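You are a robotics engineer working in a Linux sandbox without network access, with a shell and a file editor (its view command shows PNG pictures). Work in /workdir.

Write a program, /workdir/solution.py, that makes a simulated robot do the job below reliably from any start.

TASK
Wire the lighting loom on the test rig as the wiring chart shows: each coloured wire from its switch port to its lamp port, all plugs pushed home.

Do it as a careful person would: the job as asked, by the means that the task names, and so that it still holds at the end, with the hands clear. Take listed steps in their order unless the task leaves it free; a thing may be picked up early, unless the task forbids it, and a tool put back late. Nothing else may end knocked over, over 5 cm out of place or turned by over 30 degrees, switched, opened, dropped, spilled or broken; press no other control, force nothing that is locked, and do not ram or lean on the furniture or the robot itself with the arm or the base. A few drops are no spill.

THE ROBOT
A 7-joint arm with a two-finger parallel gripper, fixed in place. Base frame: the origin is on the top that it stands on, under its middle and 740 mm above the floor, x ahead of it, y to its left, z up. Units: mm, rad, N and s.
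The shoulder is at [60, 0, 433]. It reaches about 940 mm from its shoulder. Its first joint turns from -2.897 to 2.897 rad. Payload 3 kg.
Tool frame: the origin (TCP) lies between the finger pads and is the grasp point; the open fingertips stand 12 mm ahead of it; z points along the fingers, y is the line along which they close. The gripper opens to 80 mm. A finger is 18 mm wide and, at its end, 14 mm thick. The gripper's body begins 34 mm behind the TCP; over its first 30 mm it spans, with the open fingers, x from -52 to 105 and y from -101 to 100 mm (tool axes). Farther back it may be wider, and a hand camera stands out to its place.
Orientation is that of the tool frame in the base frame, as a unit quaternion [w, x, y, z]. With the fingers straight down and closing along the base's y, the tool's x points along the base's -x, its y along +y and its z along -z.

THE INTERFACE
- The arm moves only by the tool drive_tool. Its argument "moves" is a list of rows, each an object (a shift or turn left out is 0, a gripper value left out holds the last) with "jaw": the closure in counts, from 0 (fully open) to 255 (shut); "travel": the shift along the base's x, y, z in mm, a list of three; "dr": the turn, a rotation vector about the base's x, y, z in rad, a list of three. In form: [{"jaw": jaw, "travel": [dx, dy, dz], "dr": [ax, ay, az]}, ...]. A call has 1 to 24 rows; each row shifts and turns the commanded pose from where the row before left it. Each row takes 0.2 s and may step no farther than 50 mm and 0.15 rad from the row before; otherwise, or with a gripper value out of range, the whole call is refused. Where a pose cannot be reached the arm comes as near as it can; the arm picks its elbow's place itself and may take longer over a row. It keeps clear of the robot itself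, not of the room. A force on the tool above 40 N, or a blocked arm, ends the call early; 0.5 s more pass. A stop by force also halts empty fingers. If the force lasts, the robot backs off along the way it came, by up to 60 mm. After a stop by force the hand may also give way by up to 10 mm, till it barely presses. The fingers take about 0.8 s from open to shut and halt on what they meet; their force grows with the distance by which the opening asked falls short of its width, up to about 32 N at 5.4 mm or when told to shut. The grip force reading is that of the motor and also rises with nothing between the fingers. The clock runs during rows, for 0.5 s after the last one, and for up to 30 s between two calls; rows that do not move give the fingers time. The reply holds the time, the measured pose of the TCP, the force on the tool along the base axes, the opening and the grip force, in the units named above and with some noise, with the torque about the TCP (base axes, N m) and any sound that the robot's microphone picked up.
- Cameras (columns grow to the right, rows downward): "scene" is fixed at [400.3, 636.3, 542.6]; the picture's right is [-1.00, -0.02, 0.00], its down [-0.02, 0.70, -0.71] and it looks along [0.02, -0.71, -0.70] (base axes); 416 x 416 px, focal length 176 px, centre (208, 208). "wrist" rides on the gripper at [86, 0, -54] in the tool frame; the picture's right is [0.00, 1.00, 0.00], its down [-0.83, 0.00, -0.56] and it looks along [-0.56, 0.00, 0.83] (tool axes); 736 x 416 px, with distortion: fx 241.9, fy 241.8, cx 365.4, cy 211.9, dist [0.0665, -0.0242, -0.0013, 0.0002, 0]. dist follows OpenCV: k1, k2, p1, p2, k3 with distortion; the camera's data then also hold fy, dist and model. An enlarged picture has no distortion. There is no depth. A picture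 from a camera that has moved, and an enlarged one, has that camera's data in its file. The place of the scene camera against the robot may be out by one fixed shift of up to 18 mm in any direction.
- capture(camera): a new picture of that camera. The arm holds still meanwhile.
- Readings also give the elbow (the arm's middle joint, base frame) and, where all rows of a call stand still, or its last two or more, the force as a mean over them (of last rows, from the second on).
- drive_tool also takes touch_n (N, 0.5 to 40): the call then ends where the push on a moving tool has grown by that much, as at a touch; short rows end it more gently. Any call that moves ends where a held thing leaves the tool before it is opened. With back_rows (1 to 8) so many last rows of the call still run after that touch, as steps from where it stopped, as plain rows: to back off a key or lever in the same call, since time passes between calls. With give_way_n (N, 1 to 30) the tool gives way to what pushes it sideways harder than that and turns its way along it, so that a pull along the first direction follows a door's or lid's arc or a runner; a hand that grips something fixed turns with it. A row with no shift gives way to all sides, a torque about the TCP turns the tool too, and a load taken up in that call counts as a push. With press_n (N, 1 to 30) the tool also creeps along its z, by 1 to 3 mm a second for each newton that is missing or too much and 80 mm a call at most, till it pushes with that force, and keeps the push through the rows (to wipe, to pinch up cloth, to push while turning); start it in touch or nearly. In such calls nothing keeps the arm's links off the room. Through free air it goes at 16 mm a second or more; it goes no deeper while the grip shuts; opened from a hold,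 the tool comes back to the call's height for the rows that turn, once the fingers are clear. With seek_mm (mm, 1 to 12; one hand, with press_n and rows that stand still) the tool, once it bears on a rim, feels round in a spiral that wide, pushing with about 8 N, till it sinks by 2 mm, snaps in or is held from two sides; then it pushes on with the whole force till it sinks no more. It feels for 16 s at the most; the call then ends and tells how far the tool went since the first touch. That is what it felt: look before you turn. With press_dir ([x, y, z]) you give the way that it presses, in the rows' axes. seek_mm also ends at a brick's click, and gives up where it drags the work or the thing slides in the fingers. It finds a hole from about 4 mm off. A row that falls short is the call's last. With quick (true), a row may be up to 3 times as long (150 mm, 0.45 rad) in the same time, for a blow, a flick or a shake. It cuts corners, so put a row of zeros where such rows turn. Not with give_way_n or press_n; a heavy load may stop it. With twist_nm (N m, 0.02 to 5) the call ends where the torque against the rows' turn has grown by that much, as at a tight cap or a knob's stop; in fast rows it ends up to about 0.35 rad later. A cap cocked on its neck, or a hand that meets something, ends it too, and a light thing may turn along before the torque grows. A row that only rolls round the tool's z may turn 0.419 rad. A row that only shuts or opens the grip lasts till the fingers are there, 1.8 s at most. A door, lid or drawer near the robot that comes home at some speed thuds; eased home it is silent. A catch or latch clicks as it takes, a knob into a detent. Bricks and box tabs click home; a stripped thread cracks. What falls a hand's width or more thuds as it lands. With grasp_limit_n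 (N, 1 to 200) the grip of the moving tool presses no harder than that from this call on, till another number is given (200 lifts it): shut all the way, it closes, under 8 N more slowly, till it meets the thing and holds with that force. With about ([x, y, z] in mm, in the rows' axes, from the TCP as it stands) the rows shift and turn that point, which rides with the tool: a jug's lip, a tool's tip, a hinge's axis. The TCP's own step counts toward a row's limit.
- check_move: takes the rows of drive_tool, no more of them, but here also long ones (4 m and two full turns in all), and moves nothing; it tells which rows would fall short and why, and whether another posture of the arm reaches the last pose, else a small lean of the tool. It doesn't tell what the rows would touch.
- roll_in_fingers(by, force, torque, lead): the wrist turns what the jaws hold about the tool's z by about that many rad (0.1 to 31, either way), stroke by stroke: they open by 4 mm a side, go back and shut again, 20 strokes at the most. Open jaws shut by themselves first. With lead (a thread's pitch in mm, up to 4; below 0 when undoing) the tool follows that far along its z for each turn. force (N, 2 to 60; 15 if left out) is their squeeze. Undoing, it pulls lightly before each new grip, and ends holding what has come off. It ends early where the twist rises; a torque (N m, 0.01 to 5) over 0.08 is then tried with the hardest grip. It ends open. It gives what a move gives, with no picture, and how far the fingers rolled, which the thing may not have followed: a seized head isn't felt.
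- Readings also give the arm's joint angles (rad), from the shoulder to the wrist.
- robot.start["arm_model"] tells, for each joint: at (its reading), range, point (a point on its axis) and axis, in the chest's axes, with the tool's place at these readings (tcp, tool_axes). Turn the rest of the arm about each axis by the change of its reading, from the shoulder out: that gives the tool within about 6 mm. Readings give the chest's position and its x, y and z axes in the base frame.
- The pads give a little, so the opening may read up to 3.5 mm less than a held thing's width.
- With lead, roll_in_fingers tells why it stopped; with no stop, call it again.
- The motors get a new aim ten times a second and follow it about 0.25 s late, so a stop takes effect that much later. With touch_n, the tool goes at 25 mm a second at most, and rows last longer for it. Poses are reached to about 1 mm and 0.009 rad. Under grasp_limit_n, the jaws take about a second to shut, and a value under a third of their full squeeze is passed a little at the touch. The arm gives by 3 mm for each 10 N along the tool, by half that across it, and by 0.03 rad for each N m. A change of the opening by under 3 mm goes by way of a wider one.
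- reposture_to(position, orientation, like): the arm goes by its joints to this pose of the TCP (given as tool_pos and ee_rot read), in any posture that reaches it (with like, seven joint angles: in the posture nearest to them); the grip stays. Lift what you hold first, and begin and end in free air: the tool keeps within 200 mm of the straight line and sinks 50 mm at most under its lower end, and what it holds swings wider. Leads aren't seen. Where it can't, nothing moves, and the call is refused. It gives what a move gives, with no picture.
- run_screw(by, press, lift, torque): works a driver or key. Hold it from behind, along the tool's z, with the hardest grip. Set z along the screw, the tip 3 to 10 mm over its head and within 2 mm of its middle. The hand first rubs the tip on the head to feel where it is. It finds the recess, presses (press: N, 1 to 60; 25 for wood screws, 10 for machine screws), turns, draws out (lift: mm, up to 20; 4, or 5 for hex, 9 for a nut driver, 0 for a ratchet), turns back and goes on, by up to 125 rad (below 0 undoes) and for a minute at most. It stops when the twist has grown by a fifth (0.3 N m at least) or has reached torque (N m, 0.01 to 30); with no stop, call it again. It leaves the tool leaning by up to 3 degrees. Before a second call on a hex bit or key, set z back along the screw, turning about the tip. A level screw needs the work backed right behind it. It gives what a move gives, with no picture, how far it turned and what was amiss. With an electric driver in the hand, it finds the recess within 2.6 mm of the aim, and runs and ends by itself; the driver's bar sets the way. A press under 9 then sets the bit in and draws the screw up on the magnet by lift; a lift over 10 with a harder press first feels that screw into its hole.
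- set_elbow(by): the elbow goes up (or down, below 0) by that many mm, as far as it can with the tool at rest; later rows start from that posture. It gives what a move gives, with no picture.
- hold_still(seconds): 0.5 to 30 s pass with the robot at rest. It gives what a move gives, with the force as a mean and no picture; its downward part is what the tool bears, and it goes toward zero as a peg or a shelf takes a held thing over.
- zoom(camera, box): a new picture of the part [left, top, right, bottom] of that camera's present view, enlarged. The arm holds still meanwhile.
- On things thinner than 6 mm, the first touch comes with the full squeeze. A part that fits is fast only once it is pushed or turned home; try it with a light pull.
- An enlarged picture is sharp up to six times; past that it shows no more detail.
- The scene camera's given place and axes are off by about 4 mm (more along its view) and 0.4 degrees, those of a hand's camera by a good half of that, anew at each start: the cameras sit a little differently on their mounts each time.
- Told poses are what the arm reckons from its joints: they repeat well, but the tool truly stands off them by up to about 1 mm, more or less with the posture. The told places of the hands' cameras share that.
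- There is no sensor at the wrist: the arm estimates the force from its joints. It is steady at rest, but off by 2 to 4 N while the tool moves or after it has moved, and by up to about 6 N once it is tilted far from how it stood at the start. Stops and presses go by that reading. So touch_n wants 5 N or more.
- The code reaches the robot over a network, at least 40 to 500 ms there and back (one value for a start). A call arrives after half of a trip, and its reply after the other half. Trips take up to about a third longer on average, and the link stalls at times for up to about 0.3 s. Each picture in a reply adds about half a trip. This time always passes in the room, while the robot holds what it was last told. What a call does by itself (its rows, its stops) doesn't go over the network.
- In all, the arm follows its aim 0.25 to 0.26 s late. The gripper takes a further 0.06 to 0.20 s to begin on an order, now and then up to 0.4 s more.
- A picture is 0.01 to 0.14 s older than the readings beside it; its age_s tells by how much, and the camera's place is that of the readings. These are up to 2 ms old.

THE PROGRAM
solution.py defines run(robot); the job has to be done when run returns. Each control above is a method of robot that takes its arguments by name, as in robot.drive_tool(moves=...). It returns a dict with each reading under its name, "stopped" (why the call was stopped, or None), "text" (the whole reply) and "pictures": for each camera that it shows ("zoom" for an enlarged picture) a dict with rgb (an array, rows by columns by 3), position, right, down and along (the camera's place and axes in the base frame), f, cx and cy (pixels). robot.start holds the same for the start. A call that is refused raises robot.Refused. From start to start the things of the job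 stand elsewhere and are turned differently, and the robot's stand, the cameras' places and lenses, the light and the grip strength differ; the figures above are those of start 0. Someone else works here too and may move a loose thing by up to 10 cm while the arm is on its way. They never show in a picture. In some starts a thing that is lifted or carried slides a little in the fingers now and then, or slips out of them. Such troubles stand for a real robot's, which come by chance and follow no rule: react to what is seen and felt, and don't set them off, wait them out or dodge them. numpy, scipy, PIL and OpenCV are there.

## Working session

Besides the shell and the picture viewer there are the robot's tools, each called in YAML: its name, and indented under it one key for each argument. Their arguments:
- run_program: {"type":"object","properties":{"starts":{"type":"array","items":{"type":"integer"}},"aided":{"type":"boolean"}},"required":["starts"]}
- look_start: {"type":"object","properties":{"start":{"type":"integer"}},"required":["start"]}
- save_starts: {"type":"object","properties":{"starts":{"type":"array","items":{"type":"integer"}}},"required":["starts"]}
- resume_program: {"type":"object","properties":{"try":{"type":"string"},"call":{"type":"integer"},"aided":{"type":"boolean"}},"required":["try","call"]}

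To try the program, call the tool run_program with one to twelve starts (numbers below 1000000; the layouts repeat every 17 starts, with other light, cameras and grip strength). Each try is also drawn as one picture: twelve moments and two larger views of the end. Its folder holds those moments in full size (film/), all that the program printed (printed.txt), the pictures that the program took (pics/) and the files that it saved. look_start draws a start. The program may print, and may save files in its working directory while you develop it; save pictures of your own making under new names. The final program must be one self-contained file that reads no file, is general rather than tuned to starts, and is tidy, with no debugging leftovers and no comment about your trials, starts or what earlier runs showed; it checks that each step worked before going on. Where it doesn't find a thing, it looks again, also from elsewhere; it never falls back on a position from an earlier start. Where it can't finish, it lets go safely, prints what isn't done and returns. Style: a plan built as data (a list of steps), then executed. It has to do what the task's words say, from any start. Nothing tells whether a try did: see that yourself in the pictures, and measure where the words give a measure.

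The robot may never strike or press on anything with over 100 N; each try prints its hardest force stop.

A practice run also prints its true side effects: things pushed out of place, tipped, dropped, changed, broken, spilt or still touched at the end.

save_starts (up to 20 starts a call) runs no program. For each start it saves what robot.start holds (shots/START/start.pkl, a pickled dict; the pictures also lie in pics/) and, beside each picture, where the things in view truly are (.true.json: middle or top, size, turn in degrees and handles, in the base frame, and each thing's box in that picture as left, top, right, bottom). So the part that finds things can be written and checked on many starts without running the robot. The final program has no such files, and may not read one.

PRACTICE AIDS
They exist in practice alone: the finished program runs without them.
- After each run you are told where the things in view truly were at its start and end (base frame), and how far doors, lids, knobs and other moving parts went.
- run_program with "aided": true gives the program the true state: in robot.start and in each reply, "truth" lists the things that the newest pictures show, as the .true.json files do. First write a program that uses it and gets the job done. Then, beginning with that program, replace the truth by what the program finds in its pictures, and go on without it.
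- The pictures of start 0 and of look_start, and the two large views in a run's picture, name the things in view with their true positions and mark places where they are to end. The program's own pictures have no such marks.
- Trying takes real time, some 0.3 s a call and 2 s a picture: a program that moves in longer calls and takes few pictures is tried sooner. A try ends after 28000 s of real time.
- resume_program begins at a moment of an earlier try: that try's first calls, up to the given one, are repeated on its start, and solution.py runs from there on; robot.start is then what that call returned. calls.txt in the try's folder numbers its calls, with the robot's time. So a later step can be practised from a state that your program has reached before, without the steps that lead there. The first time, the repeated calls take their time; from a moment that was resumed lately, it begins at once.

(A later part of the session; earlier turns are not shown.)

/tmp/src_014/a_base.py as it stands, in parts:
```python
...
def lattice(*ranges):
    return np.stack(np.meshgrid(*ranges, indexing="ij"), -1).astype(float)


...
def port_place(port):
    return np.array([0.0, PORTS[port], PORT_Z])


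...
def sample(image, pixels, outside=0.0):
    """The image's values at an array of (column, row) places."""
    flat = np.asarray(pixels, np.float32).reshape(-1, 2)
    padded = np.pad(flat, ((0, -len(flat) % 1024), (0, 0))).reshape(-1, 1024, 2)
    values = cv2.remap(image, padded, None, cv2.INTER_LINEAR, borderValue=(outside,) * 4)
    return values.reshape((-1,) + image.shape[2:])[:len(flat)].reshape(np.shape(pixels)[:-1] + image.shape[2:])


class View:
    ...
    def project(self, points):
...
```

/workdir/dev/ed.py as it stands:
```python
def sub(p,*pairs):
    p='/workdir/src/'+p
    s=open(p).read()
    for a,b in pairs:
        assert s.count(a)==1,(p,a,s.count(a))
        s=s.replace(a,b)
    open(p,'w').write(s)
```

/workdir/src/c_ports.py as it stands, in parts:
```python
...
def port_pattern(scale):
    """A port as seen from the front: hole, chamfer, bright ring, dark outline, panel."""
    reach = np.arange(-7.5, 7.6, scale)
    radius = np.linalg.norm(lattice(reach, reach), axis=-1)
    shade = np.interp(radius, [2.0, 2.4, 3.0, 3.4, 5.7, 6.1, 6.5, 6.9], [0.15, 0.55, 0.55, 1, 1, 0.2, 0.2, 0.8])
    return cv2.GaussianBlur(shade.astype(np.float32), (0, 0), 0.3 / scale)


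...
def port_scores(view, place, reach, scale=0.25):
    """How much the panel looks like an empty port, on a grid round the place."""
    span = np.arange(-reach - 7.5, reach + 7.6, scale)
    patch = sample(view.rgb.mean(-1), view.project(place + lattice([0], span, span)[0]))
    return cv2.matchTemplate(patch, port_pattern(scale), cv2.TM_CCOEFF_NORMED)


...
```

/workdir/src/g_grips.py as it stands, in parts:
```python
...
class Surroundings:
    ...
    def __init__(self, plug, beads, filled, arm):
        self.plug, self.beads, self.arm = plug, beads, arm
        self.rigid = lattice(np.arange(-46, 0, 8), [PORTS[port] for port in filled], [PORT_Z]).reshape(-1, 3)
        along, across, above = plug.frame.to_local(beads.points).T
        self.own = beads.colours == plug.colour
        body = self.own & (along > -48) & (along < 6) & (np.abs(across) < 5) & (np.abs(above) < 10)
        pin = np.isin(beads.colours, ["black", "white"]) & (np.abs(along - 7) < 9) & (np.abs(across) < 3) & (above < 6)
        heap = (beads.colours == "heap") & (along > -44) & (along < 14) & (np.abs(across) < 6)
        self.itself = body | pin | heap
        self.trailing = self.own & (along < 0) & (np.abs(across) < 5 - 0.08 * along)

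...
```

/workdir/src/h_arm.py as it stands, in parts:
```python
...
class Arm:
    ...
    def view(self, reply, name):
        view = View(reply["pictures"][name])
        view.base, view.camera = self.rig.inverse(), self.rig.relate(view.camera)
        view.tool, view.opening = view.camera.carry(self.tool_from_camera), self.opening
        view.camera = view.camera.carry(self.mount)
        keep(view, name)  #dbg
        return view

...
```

```bash
cd /workdir; cat src/a_base.py src/b_rig.py src/c_ports.py src/d_colours.py
```

```text
"""Wires the lighting loom on the test rig as its chart shows.

Most of the work is done in the rig's frame: the origin lies on the bench under switch port 4,
x points into the rig, y to the left of someone who faces it, z up.
"""
import itertools
from collections import Counter, namedtuple

import cv2
import numpy as np
from scipy import ndimage
from scipy.optimize import least_squares, linear_sum_assignment
from scipy.spatial.transform import Rotation

UP = np.array([0.0, 0.0, 1.0])

# The rig: where each port lies along its front, in mm.
PORTS = {
    "HEADLAMP: HIGH": 280, "HEADLAMP: LOW": 240, "HEADLAMP: EARTH": 200,
    **{f"SWITCH {n}": 160 - 40 * n for n in range(1, 8)},
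    "TAIL LAMP: TAIL": -195, "TAIL LAMP: STOP": -235,
    "INDICATOR: LEFT": -305, "INDICATOR: RIGHT": -345,
}
PORT_Z = 40.0
RIG_TOP = 80.0
BENCH_DEPTH = 340.0


class Trouble(Exception):
    """A step did not have the effect that it should have had."""


# ---------------------------------------------------------------- geometry

def wrap(angle):
    return (angle + np.pi) % (2 * np.pi) - np.pi


def unit(vectors):
    return vectors / (np.linalg.norm(vectors, axis=-1, keepdims=True) + 1e-9)


def turn(rotvec):
    return Rotation.from_rotvec(rotvec).as_matrix()


def ahead(heading):
    return np.array([np.cos(heading), np.sin(heading), 0.0])


def aside(heading):
    return np.array([-np.sin(heading), np.cos(heading), 0.0])


def tool_axes(heading, lean):
    """Fingers down and leaning toward the heading, with the camera behind them."""
    z = ahead(heading) * np.sin(lean) - UP * np.cos(lean)
    y = aside(heading)
    return np.column_stack([np.cross(y, z), y, z])


def lattice(*ranges):
    return np.stack(np.meshgrid(*ranges, indexing="ij"), -1).astype(float)


class Frame:
    """A place and axes; local coordinates go out by to_world and come in by to_local."""

    def __init__(self, origin, axes):
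        self.origin, self.axes = np.array(origin, float), np.array(axes, float)

    @classmethod
    def level(cls, x, y, heading):
        return cls([x, y, 0.0], turn(UP * heading))

    @classmethod
    def of_tool(cls, reply):
        return cls(reply["tool_pos"], Rotation.from_quat(np.roll(reply["ee_rot"], -1)).as_matrix())

    def to_world(self, points):
        return np.asarray(points, float) @ self.axes.T + self.origin

    def to_local(self, points):
        return (np.asarray(points, float) - self.origin) @ self.axes

    def carry(self, inner):
        return Frame(self.to_world(inner.origin), self.axes @ inner.axes)

    def relate(self, other):
        return Frame(self.to_local(other.origin), self.axes.T @ other.axes)

    def inverse(self):
        return self.relate(Frame.level(0, 0, 0))


def hand_pose(x, y, z, heading=0.0, lean=0.0):
    return Frame([x, y, z], tool_axes(heading, lean))


def at_height(pose, z):
    return Frame([*pose.origin[:2], z], pose.axes)


def shifted(pose, shift):
    return Frame(pose.origin + shift, pose.axes)


def port_place(port):
    return np.array([0.0, PORTS[port], PORT_Z])


# ---------------------------------------------------------------- pictures

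def sample(image, pixels, outside=0.0):
    """The image's values at an array of (column, row) places."""
    flat = np.asarray(pixels, np.float32).reshape(-1, 2)
    padded = np.pad(flat, ((0, -len(flat) % 1024), (0, 0))).reshape(-1, 1024, 2)
    values = cv2.remap(image, padded, None, cv2.INTER_LINEAR, borderValue=(outside,) * 4)
    return values.reshape((-1,) + image.shape[2:])[:len(flat)].reshape(np.shape(pixels)[:-1] + image.shape[2:])


class View:
    """One picture with its camera."""

    def __init__(self, picture):
        self.rgb = np.asarray(picture["rgb"], np.float32)
        axes = np.column_stack([picture["right"], picture["down"], picture["along"]])
        self.camera = Frame(picture["position"], Rotation.from_matrix(axes).as_matrix())
        self.focal = np.array([picture["f"], picture.get("fy") or picture["f"]], float)
        self.centre = np.array([picture["cx"], picture["cy"]], float) - 0.5
        self.dist = picture.get("dist")
        self.base = None
        self.tool = None
        self.opening = None
        self.maps = None

    def project(self, points):
        local = self.camera.to_local(points)
        depth = np.maximum(local[..., 2], 1e-3)
        x, y = local[..., 0] / depth, local[..., 1] / depth
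        r2 = x * x + y * y
        if self.dist is not None:
            k1, k2, p1, p2, k3 = self.dist
            r = np.minimum(r2, 3.3)
            gain = 1 + r * (k1 + r * (k2 + r * k3))
            x, y = (x * gain + 2 * p1 * x * y + p2 * (r + 2 * x * x),
                    y * gain + 2 * p2 * x * y + p1 * (r + 2 * y * y))
        pixels = np.stack([x, y], -1) * self.focal + self.centre
        return np.where((r2 < 4.0)[..., None], pixels, -1000.0)

    def inside(self, pixels, margin=1):
        size = np.array(self.rgb.shape[1::-1])
        return np.all((pixels >= margin) & (pixels <= size - 1 - margin), -1)

    def rays(self, pixels):
        flat = (np.asarray(pixels, float) - self.centre) / self.focal
        if self.dist is not None:
            straight = cv2.undistortPoints(flat.reshape(-1, 1, 2), np.eye(3), np.asarray(self.dist, float))
            flat = straight.reshape(flat.shape)
        return unit(np.concatenate([flat, np.ones_like(flat[..., :1])], -1)) @ self.camera.axes.T

    def on_level(self, pixels, z):
        """Where the rays through the pixels reach the height z."""
        rays = self.rays(pixels)
        return self.camera.origin + rays * (z - self.camera.origin[2]) / np.minimum(rays[..., 2:], -1e-3)

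    def behind_fingers(self, points):
        """Which points the fingers or the gripper's body hide from the hand's camera."""
        if self.tool is None:
            return np.zeros(np.shape(points)[:-1], bool)
        eye = self.tool.to_local(self.camera.origin)
        ray = self.tool.to_local(points) - eye
        hidden = np.zeros(ray.shape[:-1], bool)
        for x in (11.0, 0.0, -11.0):
            share = (x - eye[0]) / np.minimum(ray[..., 0], -1e-3)
            y = np.abs(eye[1] + share * ray[..., 1]) - self.opening / 2
            z = eye[2] + share * ray[..., 2]
            finger = (z < 13.5) & (y > -1.5) & (y < 17 + np.clip(-z, 0, 30) * 0.5)
            hidden |= (share < 1) & (finger | (z < -31))
        return hidden

    def shows(self, points):
        return self.inside(self.project(points)) & ~self.behind_fingers(points)


def tones(rgb):
    """Log brightness, redness and yellowness: shade changes only the first."""
    r, g, b = np.moveaxis(np.log(np.asarray(rgb, np.float32) + 6.0), -1, 0)
    return np.stack([(r + g + b) / 3, r - g, (r + g) / 2 - b], -1)


# ---------------------------------------------------------------- finding the rig

RED_LAMP = np.array([35.0, -215.0, 98.0])


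def rig_swatches():
    """Points on the rig and the bench, with their rough tones and their weights."""
    grey, cream, bench = (140, 142, 140), (205, 200, 165), (135, 160, 170)
    patches = [
        ((10, 60), np.arange(-130, 131, 20), RIG_TOP, cream, 1.5),
        ((25, 45), (-130, -112, 112, 130), RIG_TOP, cream, 1.5),
        ((27, 43), np.arange(-90, 91, 20), RIG_TOP, (75, 75, 72), 1.0),
        ((10, 35), (186, 294, -178, -252, -360), RIG_TOP, grey, 1.0),
        ((28, 42), (233, 247), 102, (200, 200, 190), 2.0),
        ((30, 40), (-220, -210), 98, (165, 35, 40), 1.0),
        ((33, 37), (-308, -342), 91, (200, 120, 35), 1.0),
        ((-60, -120), np.arange(-340, 301, 40), 0, bench, 0.7),
    ]
    points, colours, weights = [], [], []
    for xs, ys, z, colour, weight in patches:
        patch = lattice(xs, ys, [z]).reshape(-1, 3)
        points.append(patch)
        colours += [colour] * len(patch)
        weights += [weight] * len(patch)
    return np.vstack(points), tones(colours), np.array(weights)


def rig_likeness(view, shades, poses):
    """How well the picture matches the rig at each (x, y, heading): about 1 at best."""
    points, wanted, weights = rig_swatches()
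    cos, sin = np.cos(poses[:, 2:]), np.sin(poses[:, 2:])
    world = np.stack([poses[:, :1] + cos * points[:, 0] - sin * points[:, 1],
                      poses[:, 1:2] + sin * points[:, 0] + cos * points[:, 1],
                      0 * cos + points[:, 2]], -1)
    weight = (weights * view.shows(world))[..., None]
    total = weight.sum(1, keepdims=True) + 1e-6
    seen = sample(shades, view.project(world))
    seen = seen - (seen * weight).sum(1, keepdims=True) / total
    model = wanted - (wanted * weight).sum(1, keepdims=True) / total
    spread = np.sqrt((weight * seen ** 2).sum((1, 2)) * (weight * model ** 2).sum((1, 2))) + 1e-6
    return (weight * seen * model).sum((1, 2)) / spread * np.sqrt(total.ravel() / weights.sum())


def spot_rig(view):
    """The best guess (likeness, frame) at the rig in one picture, searched from each red spot."""
    shades = tones(view.rgb)
    red = ((shades[..., 1] > 0.6) & (view.rgb[..., 0] > 50)).astype(np.uint8)
    red = cv2.morphologyEx(red, cv2.MORPH_OPEN, np.ones((3, 3), np.uint8))
    headings = np.arange(0, 2 * np.pi, 0.03)
    offsets = np.array([(turn(UP * h) @ RED_LAMP)[:2] for h in headings])
    nudges = lattice(*[np.arange(-3, 4)] * 3).reshape(-1, 3) * [1, 1, 0.003]
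    best = (0.0, None)
    for spot in cv2.connectedComponentsWithStats(red)[3][1:]:
        lamp = view.on_level(spot, RED_LAMP[2])[:2]
        if np.linalg.norm(lamp) > 1100:
            continue
        poses = np.column_stack([lamp - offsets, headings])
        for step in (6, 3, 1):
            poses = poses[rig_likeness(view, shades, poses).argmax()] + nudges * step
        likeness = rig_likeness(view, shades, poses)
        if likeness.max() > best[0]:
            best = (likeness.max(), Frame.level(*poses[likeness.argmax()]))
    return best

# ---------------------------------------------------------------- the ports

def port_pattern(scale):
    """A port as seen from the front: hole, chamfer, bright ring, dark outline, panel."""
    reach = np.arange(-7.5, 7.6, scale)
    radius = np.linalg.norm(lattice(reach, reach), axis=-1)
    shade = np.interp(radius, [2.0, 2.4, 3.0, 3.4, 5.7, 6.1, 6.5, 6.9], [0.15, 0.55, 0.55, 1, 1, 0.2, 0.2, 0.8])
    return cv2.GaussianBlur(shade.astype(np.float32), (0, 0), 0.3 / scale)


def peak(scores):
    """The place of the highest score, to a fraction of a cell."""
    index = np.array(np.unravel_index(scores.argmax(), scores.shape))
    place = index.astype(float)
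    for axis, step in enumerate(np.eye(scores.ndim, dtype=int)):
        if 0 < index[axis] < scores.shape[axis] - 1:
            low, top, high = (scores[tuple(index + k * step)] for k in (-1, 0, 1))
            place[axis] += 0.5 * (high - low) / (2 * top - low - high + 1e-9)
    return place


def port_scores(view, place, reach, scale=0.25):
    """How much the panel looks like an empty port, on a grid round the place."""
    span = np.arange(-reach - 7.5, reach + 7.6, scale)
    patch = sample(view.rgb.mean(-1), view.project(place + lattice([0], span, span)[0]))
    return cv2.matchTemplate(patch, port_pattern(scale), cv2.TM_CCOEFF_NORMED)


def find_port(view, place, reach, scale=0.25):
    """Where an empty port near the place shows on the panel, or None."""
    scores = port_scores(view, place, reach, scale)
    found = place + np.r_[0, peak(scores) * scale - reach]
    rim = found + lattice([0], [-4, 4], [-4, 4])
    return found if scores.max() > 0.62 and view.shows(rim).all() else None


def port_is_open(view, port):
    """Whether the port shows with no plug in it and no wire across it."""
    return port_scores(view, port_place(port), 3).max() > 0.7


def find_ports(view, reach):
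    """The pixels of the empty ports that the picture shows large enough, by name."""
    pixels = {}
    for name, y in PORTS.items():
        place = np.array([0, y, PORT_Z])
        cross = view.project(place + [[0, 0, 0], [0, 1, 0], [0, 0, 1]])
        if view.inside(cross).all() and np.linalg.svd(cross[1:] - cross[0])[1][1] > 0.7:
            found = find_port(view, place, reach)
            if found is not None:
                pixels[name] = view.project(found)
    return pixels


def fit_ports(sightings, free_mount):
    """The corrections to the rig's frame and to the camera's mount that best explain the ports seen."""
    cameras = [view.camera for view, _ in sightings]

    def corrections(x):
        return Frame.level(x[0], x[1], x[2] / 300), Frame(x[3:6], turn(x[6:9] / 500))

    def misfit(x):
        rig, mount = corrections(x)
        terms = [x[3:] * (0.4 if free_mount else 100.0)]
        for (view, pixels), camera in zip(sightings, cameras):
            view.camera = camera.carry(mount)
            places = rig.to_world([[0, PORTS[name], PORT_Z] for name in pixels])
            per_pixel = view.camera.to_local(places)[:, 2:] / view.focal
            terms.append(((view.project(places) - list(pixels.values())) * per_pixel).ravel() / 0.5)
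            view.camera = camera
        return np.concatenate(terms)

    fit = least_squares(misfit, np.zeros(9), loss="soft_l1")
    return (*corrections(fit.x), 0.5 * np.median(np.abs(fit.fun[6:])))


# ---------------------------------------------------------------- the wires' colours

HUES = {"red": 0.45, "orange": 1.05, "yellow": 1.45, "green": -2.9, "blue": -2.1}
COLOURS = [*HUES, "black", "white"]


def ramp(value, low, high):
    return np.clip((value - low) / (high - low), 0, 1)


def hue_shares(shades):
    """For each hue, how surely each pixel has it."""
    hue = np.arctan2(shades[..., 2], shades[..., 1])
    nearest = np.argmin([np.abs(wrap(hue - h)) for h in HUES.values()], 0)
    strength = np.hypot(shades[..., 1], shades[..., 2])
    return {colour: (nearest == k) * ramp(strength, 0.22, 0.5 if colour in ("blue", "green") else 0.8)
            for k, colour in enumerate(HUES)}


def against_bench(view):
    """The picture's tones less those of the bare bench round each pixel."""
    shades = tones(cv2.GaussianBlur(view.rgb, (0, 0), 0.6))
    small = np.ascontiguousarray(shades[2::4, 2::4])
    floor = view.on_level(lattice(*map(np.arange, small.shape[:2]))[..., ::-1] * 4 + 2, 0)
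    bench = (floor[..., 0] < -5) & (floor[..., 0] > -BENCH_DEPTH) & (np.abs(floor[..., 1]) < 500)
    bench &= ~view.behind_fingers(floor)
    usual = np.median(small[bench] if bench.sum() > 50 else small.reshape(-1, 3), 0)
    bare = bench & (np.abs(small - usual) < [0.7, 0.06, 0.06]).all(-1)
    weight = cv2.GaussianBlur(bare.astype(np.float32), (0, 0), 5)[..., None]
    local = (cv2.GaussianBlur(small * bare[..., None], (0, 0), 5) + 0.002 * usual) / (weight + 0.002)
    return shades - cv2.resize(local, shades.shape[1::-1])


def colour_maps(view):
    """For each wire colour, a map of how surely each pixel shows it."""
    if view.maps is None:
        shades = against_bench(view)
        bright, red, yellow = np.moveaxis(shades, -1, 0)
        maps = hue_shares(shades - np.float32([0, 0.05, 0.05]))
        plain = 1 - ramp(np.hypot(red - 0.1, yellow - 0.1), 0.15, 0.3)
        fringe = ndimage.maximum_filter(maps["red"] + maps["orange"] + maps["yellow"], 7)
        neutral = (1 - fringe) * np.clip(1.2 * (red + yellow), 0, 0.25)
        maps["black"] = ndimage.grey_closing(plain * ramp(neutral - bright, 0.55, 0.85), 3)
        maps["white"] = plain * (1 - fringe) * ramp(0.6 * bright + 1.6 * (red + yellow), 0.1, 0.3)
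        view.maps = {colour: share.astype(np.float32) for colour, share in maps.items()}
    return view.maps


def evidence(view, colour, pixels):
    """How surely the pixels show the colour, and how far they can tell: other wires may hide it."""
    maps = colour_maps(view)
    others = sum(share for name, share in maps.items() if name != colour)
    return sample(maps[colour], pixels), np.clip(1 - sample(others, pixels), 0, 1)
```

```bash
cd /workdir; cat src/e_plugs.py src/f_chart.py; cat build.sh; cat dev/lg.sh dev/gt.py dev/vw.py dev/ed.py
```

```text
# ---------------------------------------------------------------- plugs and wires

UNSEEN = -1.0
PIN = 13.0
PLUG_RADIUS = 5.5
WIRE_RADIUS = 1.8
# The coloured part as a stack of cylinders (rear, front, radius), measured from the base of the pin.
PLUG_PROFILE = [(-24.8, 0, 5.5), (-27.5, -24, 4.9), (-30, -27, 4.2), (-32, -29, 3.6), (-38, -31, 2.7),
                (-46, -37, WIRE_RADIUS)]


class Plug(namedtuple("Plug", "colour nose heading pitch")):
    """A plug's pose: the base of its pin, and where the pin points."""

    @property
    def frame(self):
        return Frame(self.nose, turn(UP * self.heading) @ turn([0, -self.pitch, 0]))

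    def at(self, along):
        return self.nose + np.multiply.outer(along, self.frame.axes[:, 0])

    def moved(self, change):
        """The plug shifted (ahead, aside, up) and turned (heading, pitch) about the middle of its body."""
        middle = self.at(-15) + turn(UP * self.heading) @ change[:3]
        turned = Plug(self.colour, middle, wrap(self.heading + change[3]), self.pitch + change[4])
        return turned._replace(nose=turned.at(15))

    def settled(self):
        """The plug set flat on the bench if it was seen nearly so."""
        flat = abs(self.pitch) < 0.09 and self.at(-15)[2] < PLUG_RADIUS + 3
        return self._replace(nose=np.r_[self.nose[:2], PLUG_RADIUS], pitch=0.0) if flat else self

    def outline_distance(self, eye, rays):
        """By how much each ray passes outside the plug's outline, in mm."""
        eye, rays = self.frame.to_local(eye), rays @ self.frame.axes
        across = np.hypot(rays[:, 1], rays[:, 2]) + 1e-6
        nearest = eye - rays * (rays[:, 1:] @ eye[1:] / across ** 2)[:, None]
        offset = np.hypot(nearest[:, 1], nearest[:, 2])
        distances = []
        for rear, front, radius in PLUG_PROFILE:
            slant = np.abs(rays[:, 0]) * np.sqrt(np.maximum(radius ** 2 - offset ** 2, 0))
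            beyond = np.maximum(nearest[:, 0] - front, rear - nearest[:, 0]) * across - slant
            distances.append(np.maximum(offset - radius, beyond))
        return np.min(distances, 0)


def seen_on_bench(view, points):
    """Which points the picture shows against the bench, not against the rig or the robot's stand."""
    eye = view.camera.origin
    slope = (points - eye) / np.maximum(eye[2] - points[..., 2:], 1)
    ground = eye + slope * eye[2]
    plate = view.base.to_local(eye + slope * (eye[2] - 85))
    stand = (np.abs(plate[..., :2] - [-20, 50]) < 182).all(-1)
    stand |= np.linalg.norm(ground - view.base.origin, axis=-1) < 135
    return view.shows(points) & (ground[..., 0] < -2) & ~stand


def colour_at(views, colour, points):
    """How surely the points have the colour, by all the pictures that show them."""
    seen, known = 0.03, 0.1
    for view in views:
        share, trust = evidence(view, colour, view.project(points))
        shown = seen_on_bench(view, points)
        seen, known = seen + share * shown, known + np.maximum(trust, share) * shown
    return (seen / known).astype(np.float32)


def plug_pattern(heading, cell):
    """Weights that add up to about 1 over a plug with its wire, and to about 0 over anything else."""
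    reach = np.arange(-28, 29) * cell
    grid = lattice(reach, reach)
    along, across = grid @ ahead(heading)[:2] - 15, np.abs(grid @ aside(heading)[:2])
    body = (along < -1) & (along > -26)
    parts = [
        (0.7, body & (across < 4.8)),
        (0.3, (along < -30) & (along > -54) & (across < 1.6)),
        (-0.5, body & (across > 8) & (across < 11)),
        (-0.3, (along < -35) & (along > -50) & (across > 4.5) & (across < 8)),
        (-0.3, (along > 4) & (along < 10) & (across < 6)),
        (-0.15, (along > 4) & (along < 24) & (across < 2)),
    ]
    return sum(weight * part / part.sum() for weight, part in parts).astype(np.float32)


def spot_plugs(views, colour, low, high, level, cell=1.5):
    """Rough poses of what looks like a plug at that height in a rectangle, likeliest first."""
    points = lattice(np.arange(low[0], high[0], cell), np.arange(low[1], high[1], cell), [level])[:, :, 0]
    shares = colour_at(views, colour, points)
    headings = np.arange(-np.pi, np.pi, np.pi / 24)
    scores = np.array([cv2.filter2D(shares, -1, plug_pattern(h, cell), borderType=cv2.BORDER_CONSTANT)
                       for h in headings])
    best, plugs = scores.max(0), []
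    while best.max() > 0.42 and len(plugs) < 4:
        i, j = np.unravel_index(best.argmax(), best.shape)
        heading = headings[scores[:, i, j].argmax()]
        plugs.append(Plug(colour, points[i, j] + 15 * ahead(heading), heading, 0.0))
        local = plugs[-1].frame.to_local(points)
        best[(np.abs(local[..., 0] + 20) < 35) & (np.abs(local[..., 1]) < 9)] = 0
    return plugs


def outline_samples(view, plug, step=0.7):
    """Rays round the plug, with how surely each shows its colour and how far each can tell."""
    sight = unit(plug.at(-15) - view.camera.origin)
    side = unit(np.cross(plug.frame.axes[:, 0], sight))
    lengthwise = np.cross(sight, side)
    half = 23 * plug.frame.axes[:, 0] @ lengthwise + 9
    grid = lattice(np.arange(-half, half, step), np.arange(-10, 10.1, step)).reshape(-1, 2)
    points = plug.at(-19) + grid @ [lengthwise, side]
    points = points[(points - plug.at(-44)) @ lengthwise > 0]
    points = points[view.shows(points) if plug.colour in HUES else seen_on_bench(view, points)]
    if len(points) == 0:
        return np.zeros((0, 3)), np.zeros(0), np.zeros(0)
    return (unit(points - view.camera.origin), *evidence(view, plug.colour, view.project(points)))


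def fit_plugs(views, plugs):
    """The poses whose outlines together best match the pictures, and their overlap (0 to 1, or UNSEEN)."""
    def moved(x):
        return [plug.moved(change * [1, 1, 1, 0.05, 0.05]) for plug, change in zip(plugs, x[1:].reshape(-1, 5))]

    def drawn(x):
        distance = np.min([np.concatenate([plug.outline_distance(eye, rays) for eye, rays, *_ in samples])
                           for plug in moved(x)], 0)
        return 0.5 - 0.5 * np.tanh((distance - 0.2 - 0.6 * np.tanh(x[0])) / (2 * blur))

    for blur in (1.0, 0.4):
        samples = [(view.camera.origin, *outline_samples(view, plug)) for view in views for plug in plugs]
        shares, trust = (np.concatenate([s[k] for s in samples]) for k in (2, 3))
        if trust.sum() < 500:
            return plugs, UNSEEN
        fit = least_squares(lambda x: np.r_[(drawn(x) - shares) * trust, 0.3 * x], np.zeros(1 + 5 * len(plugs)),
                            max_nfev=15, ftol=1e-3)
        model, plugs = drawn(fit.x), moved(fit.x)
    return plugs, np.minimum(model, shares) @ trust / (np.maximum(model, shares) @ trust + 1)


def find_plugs(views, colour, low, high, wanted):
    """Up to so many loose plugs of the colour within a rectangle, likeliest first."""
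    found = []
    for level in (PLUG_RADIUS, 15, 25, 35):
        guesses = spot_plugs(views, colour, low, high, level)
        fits = [fit_plugs(views, [guess]) for guess in guesses]
        if len(guesses) > 1 and np.linalg.norm(guesses[0].at(-15) - guesses[1].at(-15)) < 20 and fits[0][1] < 0.8:
            fits.append(fit_plugs(views, guesses[:2]))
        for plugs, overlap in sorted(fits, key=lambda fit: -fit[1]):
            for plug in plugs:
                new = all(np.linalg.norm(plug.at(-20) - other.at(-20)) > 9 for other in found)
                in_port = plug.nose[0] > -10 and plug.nose[2] > PORT_Z - 10
                if overlap > 0.62 and 1.5 < plug.at(-15)[2] < 60 and new and not in_port:
                    found.append(plug)
        if len(found) >= wanted:
            break
    return found[:wanted]


class Beads(namedtuple("Beads", "points radii colours")):
    """Wires and plugs as strings of balls."""

    def only(self, chosen):
        return Beads(*(field[chosen] for field in self))

    def with_plugs(self, plugs):
        alongs, radii = np.array([-3, -8, -13, -18, -23, -29]), [PLUG_RADIUS] * 5 + [4.0]
        return Beads(*map(np.concatenate, zip(self, *((plug.at(alongs), radii, ["plug"] * 6) for plug in plugs))))


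def find_beads(views, middle, reach=85.0, cell=1.5):
    """The balls round a place that fit inside one colour in all the pictures, and heaps that hide the bench."""
    span = np.arange(-reach, reach, cell)
    points = lattice(middle[0] + span[span < -middle[0] - 2], middle[1] + span, np.arange(WIRE_RADIUS, 50, cell))
    pixels = [view.project(points) for view in views]
    sizes = np.array([view.camera.to_local(points)[..., 2] / view.focal[0] for view in views])
    shown = np.array([view.shows(points) for view in views])
    on_bench = np.array([seen_on_bench(view, points) for view in views])
    covered = np.all([sample(ndimage.grey_closing(sum(colour_maps(view).values()), 5), place[:, :, 0], 1.0) > 0.4
                      for view, place in zip(views, pixels)], 0)
    heaps = points[:, :, 0][ndimage.distance_transform_edt(covered & (on_bench[..., 0].sum(0) > 1), cell) > 4]
    heaps[:, 2] = PLUG_RADIUS
    parts = [(heaps, np.full(len(heaps), 4.0), np.full(len(heaps), "heap"))]
    for colour in COLOURS:
        usable = shown if colour in HUES else on_bench
        depths = sizes * [sample(cv2.GaussianBlur(cv2.distanceTransform(
            np.uint8(colour_maps(view)[colour] > 0.5), cv2.DIST_L2, 5), (0, 0), 0.7), place)
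            for view, place in zip(views, pixels)]
        room = np.where(usable, depths, 9).min(0) * (usable.sum(0) > 1)
        core = (room > 0.8) & (room > 0.85 * ndimage.maximum_filter(room, (5, 5, 9)))
        half_hidden = (usable * depths)[..., 0].max(0) * covered * (ndimage.maximum_filter(room.max(2), 9) < 0.8)
        core[..., 0] |= (half_hidden > 1.5) & (half_hidden < 3)
        radii = np.where(room[core] > 3.4, np.minimum(room[core], PLUG_RADIUS), WIRE_RADIUS)
        _, cells, counts = np.unique(np.round(points[core] / [3, 3, 6]), axis=0, return_inverse=True, return_counts=True)
        *middles, radii = (np.bincount(cells.ravel(), values) / counts for values in (*points[core].T, radii))
        parts.append((np.column_stack(middles), radii, np.full(len(radii), colour)))
    return Beads(*map(np.concatenate, zip(*parts)))


# ---------------------------------------------------------------- reading the chart

LAMP_PORTS = [name for name in PORTS if not name.startswith("SWITCH")]
LETTER_WIDTHS = {"I ": 10, ":": 12, "FLT": 22, "EPS": 24, "ACDHNR": 26, "GO": 28, "M": 30, "W": 34}


def on_chart(y, z):
    """Points of the board that leans behind the rig."""
    y, z = np.meshgrid(y, z)
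    return np.stack([64 + 0.32 * z, y, z], -1)


def cropped(ink, size):
    rows, columns = np.nonzero(ink > 0.45 * ink.max())
    part = ink[rows.min():rows.max() + 1, columns.min():columns.max() + 1]
    return cv2.resize(part, size, interpolation=cv2.INTER_AREA)


def lettering(text):
    """The text in bold capitals."""
    cells = []
    for letter in text:
        cell = np.zeros((25, next(w for group, w in LETTER_WIDTHS.items() if letter in group)), np.float32)
        if letter == ":":
            cell[7:12, 4:8] = cell[20:, 4:8] = 1
        elif letter != " ":
            glyph = cv2.putText(np.zeros((130, 130), np.uint8), letter, (12, 110), cv2.FONT_HERSHEY_SIMPLEX, 4, 1, 16)
            margin = 0 if letter in "ATW" else 2
            cell[:, margin:cell.shape[1] - margin] = cropped(np.float32(glyph), (cell.shape[1] - 2 * margin, 25))
        cells.append(cell)
    return np.hstack(cells)


def text_likeness(ink, text):
    pair = [cv2.GaussianBlur(cropped(line, (200, 16)), (0, 0), 1.3) for line in (ink, lettering(text))]
    return np.corrcoef(pair[0].ravel(), pair[1].ravel())[0, 1]


def text_lines(ink):
    """The long lines of print, from the top down: each one's row and its ink, set level."""
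    letters = ndimage.binary_opening(ink > 0.35, np.ones((7, 1)))
    labels, count = ndimage.label(ndimage.maximum_filter(letters, (3, 41)))
    lines = []
    for label in range(1, count + 1):
        rows, columns = np.nonzero(labels == label)
        if np.ptp(columns) > 200 and np.ptp(rows) < 50:
            slope = np.polyfit(columns, rows, 1)[0]
            shear = np.array([[1, 0, 0], [-slope, 1, slope * columns.mean()]])
            lines.append((rows.mean(), cv2.warpAffine(ink * (labels == label), shear, ink.shape[::-1])))
    return sorted(lines, key=lambda line: line[0])


def parse_chart(view):
    """For each colour its switch port and its lamp port, or None if the picture leaves doubt."""
    rgb = sample(view.rgb, view.project(on_chart(np.arange(80, -250, -0.5), np.arange(335, 95, -0.5))))
    paper = cv2.blur(ndimage.grey_closing(cv2.blur(rgb, (3, 3)), (45, 1, 1)), (15, 15))
    ink = 1 - rgb.mean(-1) / (paper.mean(-1) + 1)
    gutter = 230 + ndimage.uniform_filter1d(ink[40:-40].mean(0), 31)[230:330].argmin()
    lines = [(row, [text_likeness(line, name) for name in LAMP_PORTS])
             for row, line in text_lines(np.ascontiguousarray(ink[:, gutter:gutter + 326]))]
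    lines = [(row, likeness) for row, likeness in lines if max(likeness) > 0.5]
    if len(lines) != len(LAMP_PORTS):
        return None
    shades = np.median((tones(rgb) - tones(paper))[:, gutter - 225:gutter - 175], 1)
    swatches = np.array([np.median(shades[int(row) - 4:int(row) + 5], 0) for row, _ in lines])
    hues = np.array(list(hue_shares(swatches).values()))
    dark, plain = ramp(-swatches[:, 0], 0.3, 0.8), 1 - hues.sum(0)
    colour_scores = np.column_stack([*hues, plain * dark, plain * (1 - dark)])
    lamp_scores = np.array([likeness for _, likeness in lines])
    (rows, colours), (_, lamps) = (linear_sum_assignment(-scores) for scores in (colour_scores, lamp_scores))
    log("chart", colour_scores[rows, colours].min(), (100 * lamp_scores[rows, lamps]).round(), (100 * np.sort(lamp_scores)[:, -2]).round())  #dbg
    if colour_scores[rows, colours].min() < 0.5 or lamp_scores[rows, lamps].min() < 0.5:
        return None
    return {COLOURS[colour]: (f"SWITCH {row + 1}", LAMP_PORTS[lamp]) for row, colour, lamp in zip(rows, colours, lamps)}


#!/bin/bash
cd /workdir
if [ "$1" = final ]; then cat src/[a-y]_*.py | grep -v '#dbg$' > solution.py; else cat src/[a-y]_*.py dev/dbg.py $1 > solution.py; fi
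python3 -c "import ast;ast.parse(open('solution.py').read())"; wc -l solution.py
#!/bin/bash
# brief log: only what is unusual
python3 - "$@" <<'P'
import sys,re,glob,os
run=int(sys.argv[1]); MAX=int(os.environ.get('N',45))
for d in sorted(glob.glob('/workdir/runs/%03d_start*'%run),key=lambda d:int(d.split('start')[1])):
    if len(sys.argv)>2 and d.split('start')[1] not in sys.argv[2:]: continue
    L=[re.sub(r'\[ ','[',re.sub(r' +',' ',l.rstrip()))[:150] for l in open(d+'/log.txt')]
    blocks=[[]]; checks=[]; out=[]
    for l in L:
        if '] check ' in l:
            checks.append(l); continue
        if '=====' in l: blocks.append([])
        blocks[-1].append(l)
    print('#####',d.split('/')[-1],' '.join(b[0].split()[2][:3] for b in blocks[1:]),'|',' '.join(f'{k}:{n}' for k in('TROUBLE','LAID','SHAKE','STRAI','SHORT','FORCE',' pop','thud','RESEAT') if (n:=sum(k in l for l in L))))
    for l in blocks[0]:
        if re.search('TROUBLE|!|STRAI',l) or ('survey' in l and l.count('(')!=2): out.append(l)
    for b in blocks[1:]:
        odd=[l for l in b if re.search(os.environ.get('P',r'TROUBLE|SHAKE|SHORT|RESEAT|survey|FORCE| pop|thud|left the'),l)]
        if odd:
            for l in b:
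                if not re.search(r'! \w+ snap|soft|down \[|pushed True',l): out.append(re.sub(r'plug the .* wire into .*: ','',l).replace(' refused 0','').replace('skew 0.00 ',''))
    for l in out[:MAX]: print(l)
    ov=[float(re.search(r'(-?[\d.]+) \[',l[6:])[1]) for l in checks]; dx=[float(l.split('[')[2].split()[0]) for l in checks]
    if checks: print('checks',len(checks),'overlap min',min(ov),'dx',min(dx),max(dx))
    for l,o,x in zip(checks,ov,dx):
        if o<0.5 or x<-2: print(l)
P
from order import *
def test(run,n,colour,ysel,filled=(),top=3):
    f=fitter(int(run.split(':')[1])); V=[loadv(run,k) for k in (n-2,n-1,n)]
    mid=V[1].tool.origin+[20,0,0]
    P=find_plugs(V,colour,mid-150,mid+150,2); p=min(P,key=lambda p:abs(p.nose[1]-ysel))
    t=time.time(); c=np.minimum(p.at(-35),[-80,999,999]); B=find_beads(V,c); t1=time.time()
    S=Surroundings(p.settled(),B,[q for q in PORTS if any(q.endswith(x) for x in filled)],f.arm); G=sorted(S.grips(),key=lambda g:g.cost)
    print(run,n,show(p),len(G),'time %.1f %.1f'%(t1-t,time.time()-t1))
    im=drawbeads(B,c); px=lambda q:(int((q[1]-c[1]+85)*4),int((q[0]-c[0]+85)*4))
    for q in S.wire_path(): cv2.circle(im,px(q),3,(0,255,255),-1)
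    seen=set()
    for g in G:
        if g.kind in seen: continue
        seen.add(g.kind); h=S.held_by(g,g.pose); fp=S.free_place(g,h); e=fp.carry(h)
        print('   ',g.kind,'%.1f'%g.cost,g.pose.origin,'h%.2f l%.2f'%(g.heading,g.lean),g.gap,g.entry,'->',e.origin,e.axes[:2,0])
        if len(seen)==1:
            for sg in (1,-1): cv2.polylines(im,[np.array([px(g.pose.origin+a*ahead(g.heading)+sg*b*aside(g.heading)) for a,b in((9,g.gap/2),(9,g.gap/2+14),(-9,g.gap/2+14),(-9,g.gap/2))])],True,(255,0,255),2)
            if g.kind!='leaning': cv2.line(im,px(e.origin),px(e.to_world([-36,0,0])),(0,255,255),3)
    return [cv2.resize(x,(390,390),interpolation=cv2.INTER_AREA) for x in(topview(V[1],c),im)]
if __name__=='__main__':
    ims=[]
    for a in sys.argv[1:]:
        r,n,c,y,*fl=a.split(','); ims+=test(r,int(n),c,float(y),fl)
    sheet(ims,4,'/tmp/a.png',['']*len(ims))
from lib import *
ims=[];lab=[]
W=int(os.environ.get('W',520))
for a in sys.argv[1:]:
    r,ns=a.split('=')
    for n in ns.split(','):
        im=loadv(r,int(n)).rgb.astype(np.uint8); s=min(W/im.shape[1],W*0.566/im.shape[0])
        ims.append(cv2.resize(im,None,fx=s,fy=s,interpolation=cv2.INTER_AREA)); lab.append(f'{r}={n}')
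sheet(ims,1560//W,'/tmp/a.png',lab)
def sub(p,*pairs):
    p='/workdir/src/'+p
    s=open(p).read()
    for a,b in pairs:
        assert s.count(a)==1,(p,a,s.count(a))
        s=s.replace(a,b)
    open(p,'w').write(s)
```

```bash
cd /workdir/dev; python3 - <<'E'
from ed import sub
sub('g_grips.py',("(along > -44) & (along < 14) & (np.abs(across) < 6)","(along > -44) & (along < 14) & (np.abs(across) < 9)"))
sub('c_ports.py',('''def port_scores(view, place, reach, scale=0.25):
    """How much the panel looks like an empty port, on a grid round the place."""
    span = np.arange(-reach - 7.5, reach + 7.6, scale)
    patch = sample(view.rgb.mean(-1), view.project(place + lattice([0], span, span)[0]))
    return cv2.matchTemplate(patch, port_pattern(scale), cv2.TM_CCOEFF_NORMED)
''','''def port_scores(view, place, reach, scale=0.25, strip=slice(None)):
    """How much the panel looks like an empty port, or an upright strip of one, on a grid round the place."""
    span = np.arange(-reach - 7.5, reach + 7.6, scale)
    patch = sample(view.rgb.mean(-1), view.project(place + lattice([0], span, span)[0]))
    return cv2.matchTemplate(patch[strip], port_pattern(scale)[strip], cv2.TM_CCOEFF_NORMED)
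'''),("port_scores(view, port_place(port), 3).max() > 0.7","port_scores(view, port_place(port), 3, strip=slice(12, -12)).max() > 0.68"))
E
python3 gt.py 14:1,17,black,121 16:12,35,black,96,2,HIGH; cd ..; ./build.sh
```

```text
14:1 17 bla(-118,122,5.4 h2 p-0.00) 331 time 0.8 0.1
    shallow 4.4 [-135.61  121.09   16.3 ] h0.03 l0.00 20.0 None -> [-117.61   93.17    7.5 ] [ 1. -0.]
    upright 7.5 [-135.61  121.09   13.2 ] h0.03 l0.00 16.0 None -> [-117.61   93.17    9.3 ] [ 1. -0.]
    leaning 8.8 [-138.61  121.01   15.32] h0.03 l0.30 16.0 None -> [-117.61   93.17    9.3 ] [1. 0.]
    wire 19.9 [-170.11  119.64   12.3 ] h0.04 l0.00 12 None -> [-149.61   97.17   10.2 ] [1. 0.]
16:12 35 bla(-112,96,6.0 h-5 p0.04) 337 time 0.6 1.3
    leaning 5.8 [-132.93   97.54   15.32] h0.22 l0.30 27.2 [-28. -16.   0.] -> [-163.95   97.06    9.3 ] [ 1. -0.]
    wire 7.3 [-163.87  100.65   12.3 ] h-0.13 l0.00 12 None -> [-167.95  101.06   10.2 ] [ 1. -0.]
    shallow 9.3 [-129.94   97.3    16.3 ] h0.22 l0.00 27.2 [ -8. -16.   0.] -> [-163.95   97.06    7.5 ] [ 1. -0.]
    upright 9.7 [-129.94   97.3    16.05] h0.62 l-0.50 36.8 [ -8. -12.   0.] -> [-163.95   97.06    9.3 ] [1. 0.]
1489 solution.py
```

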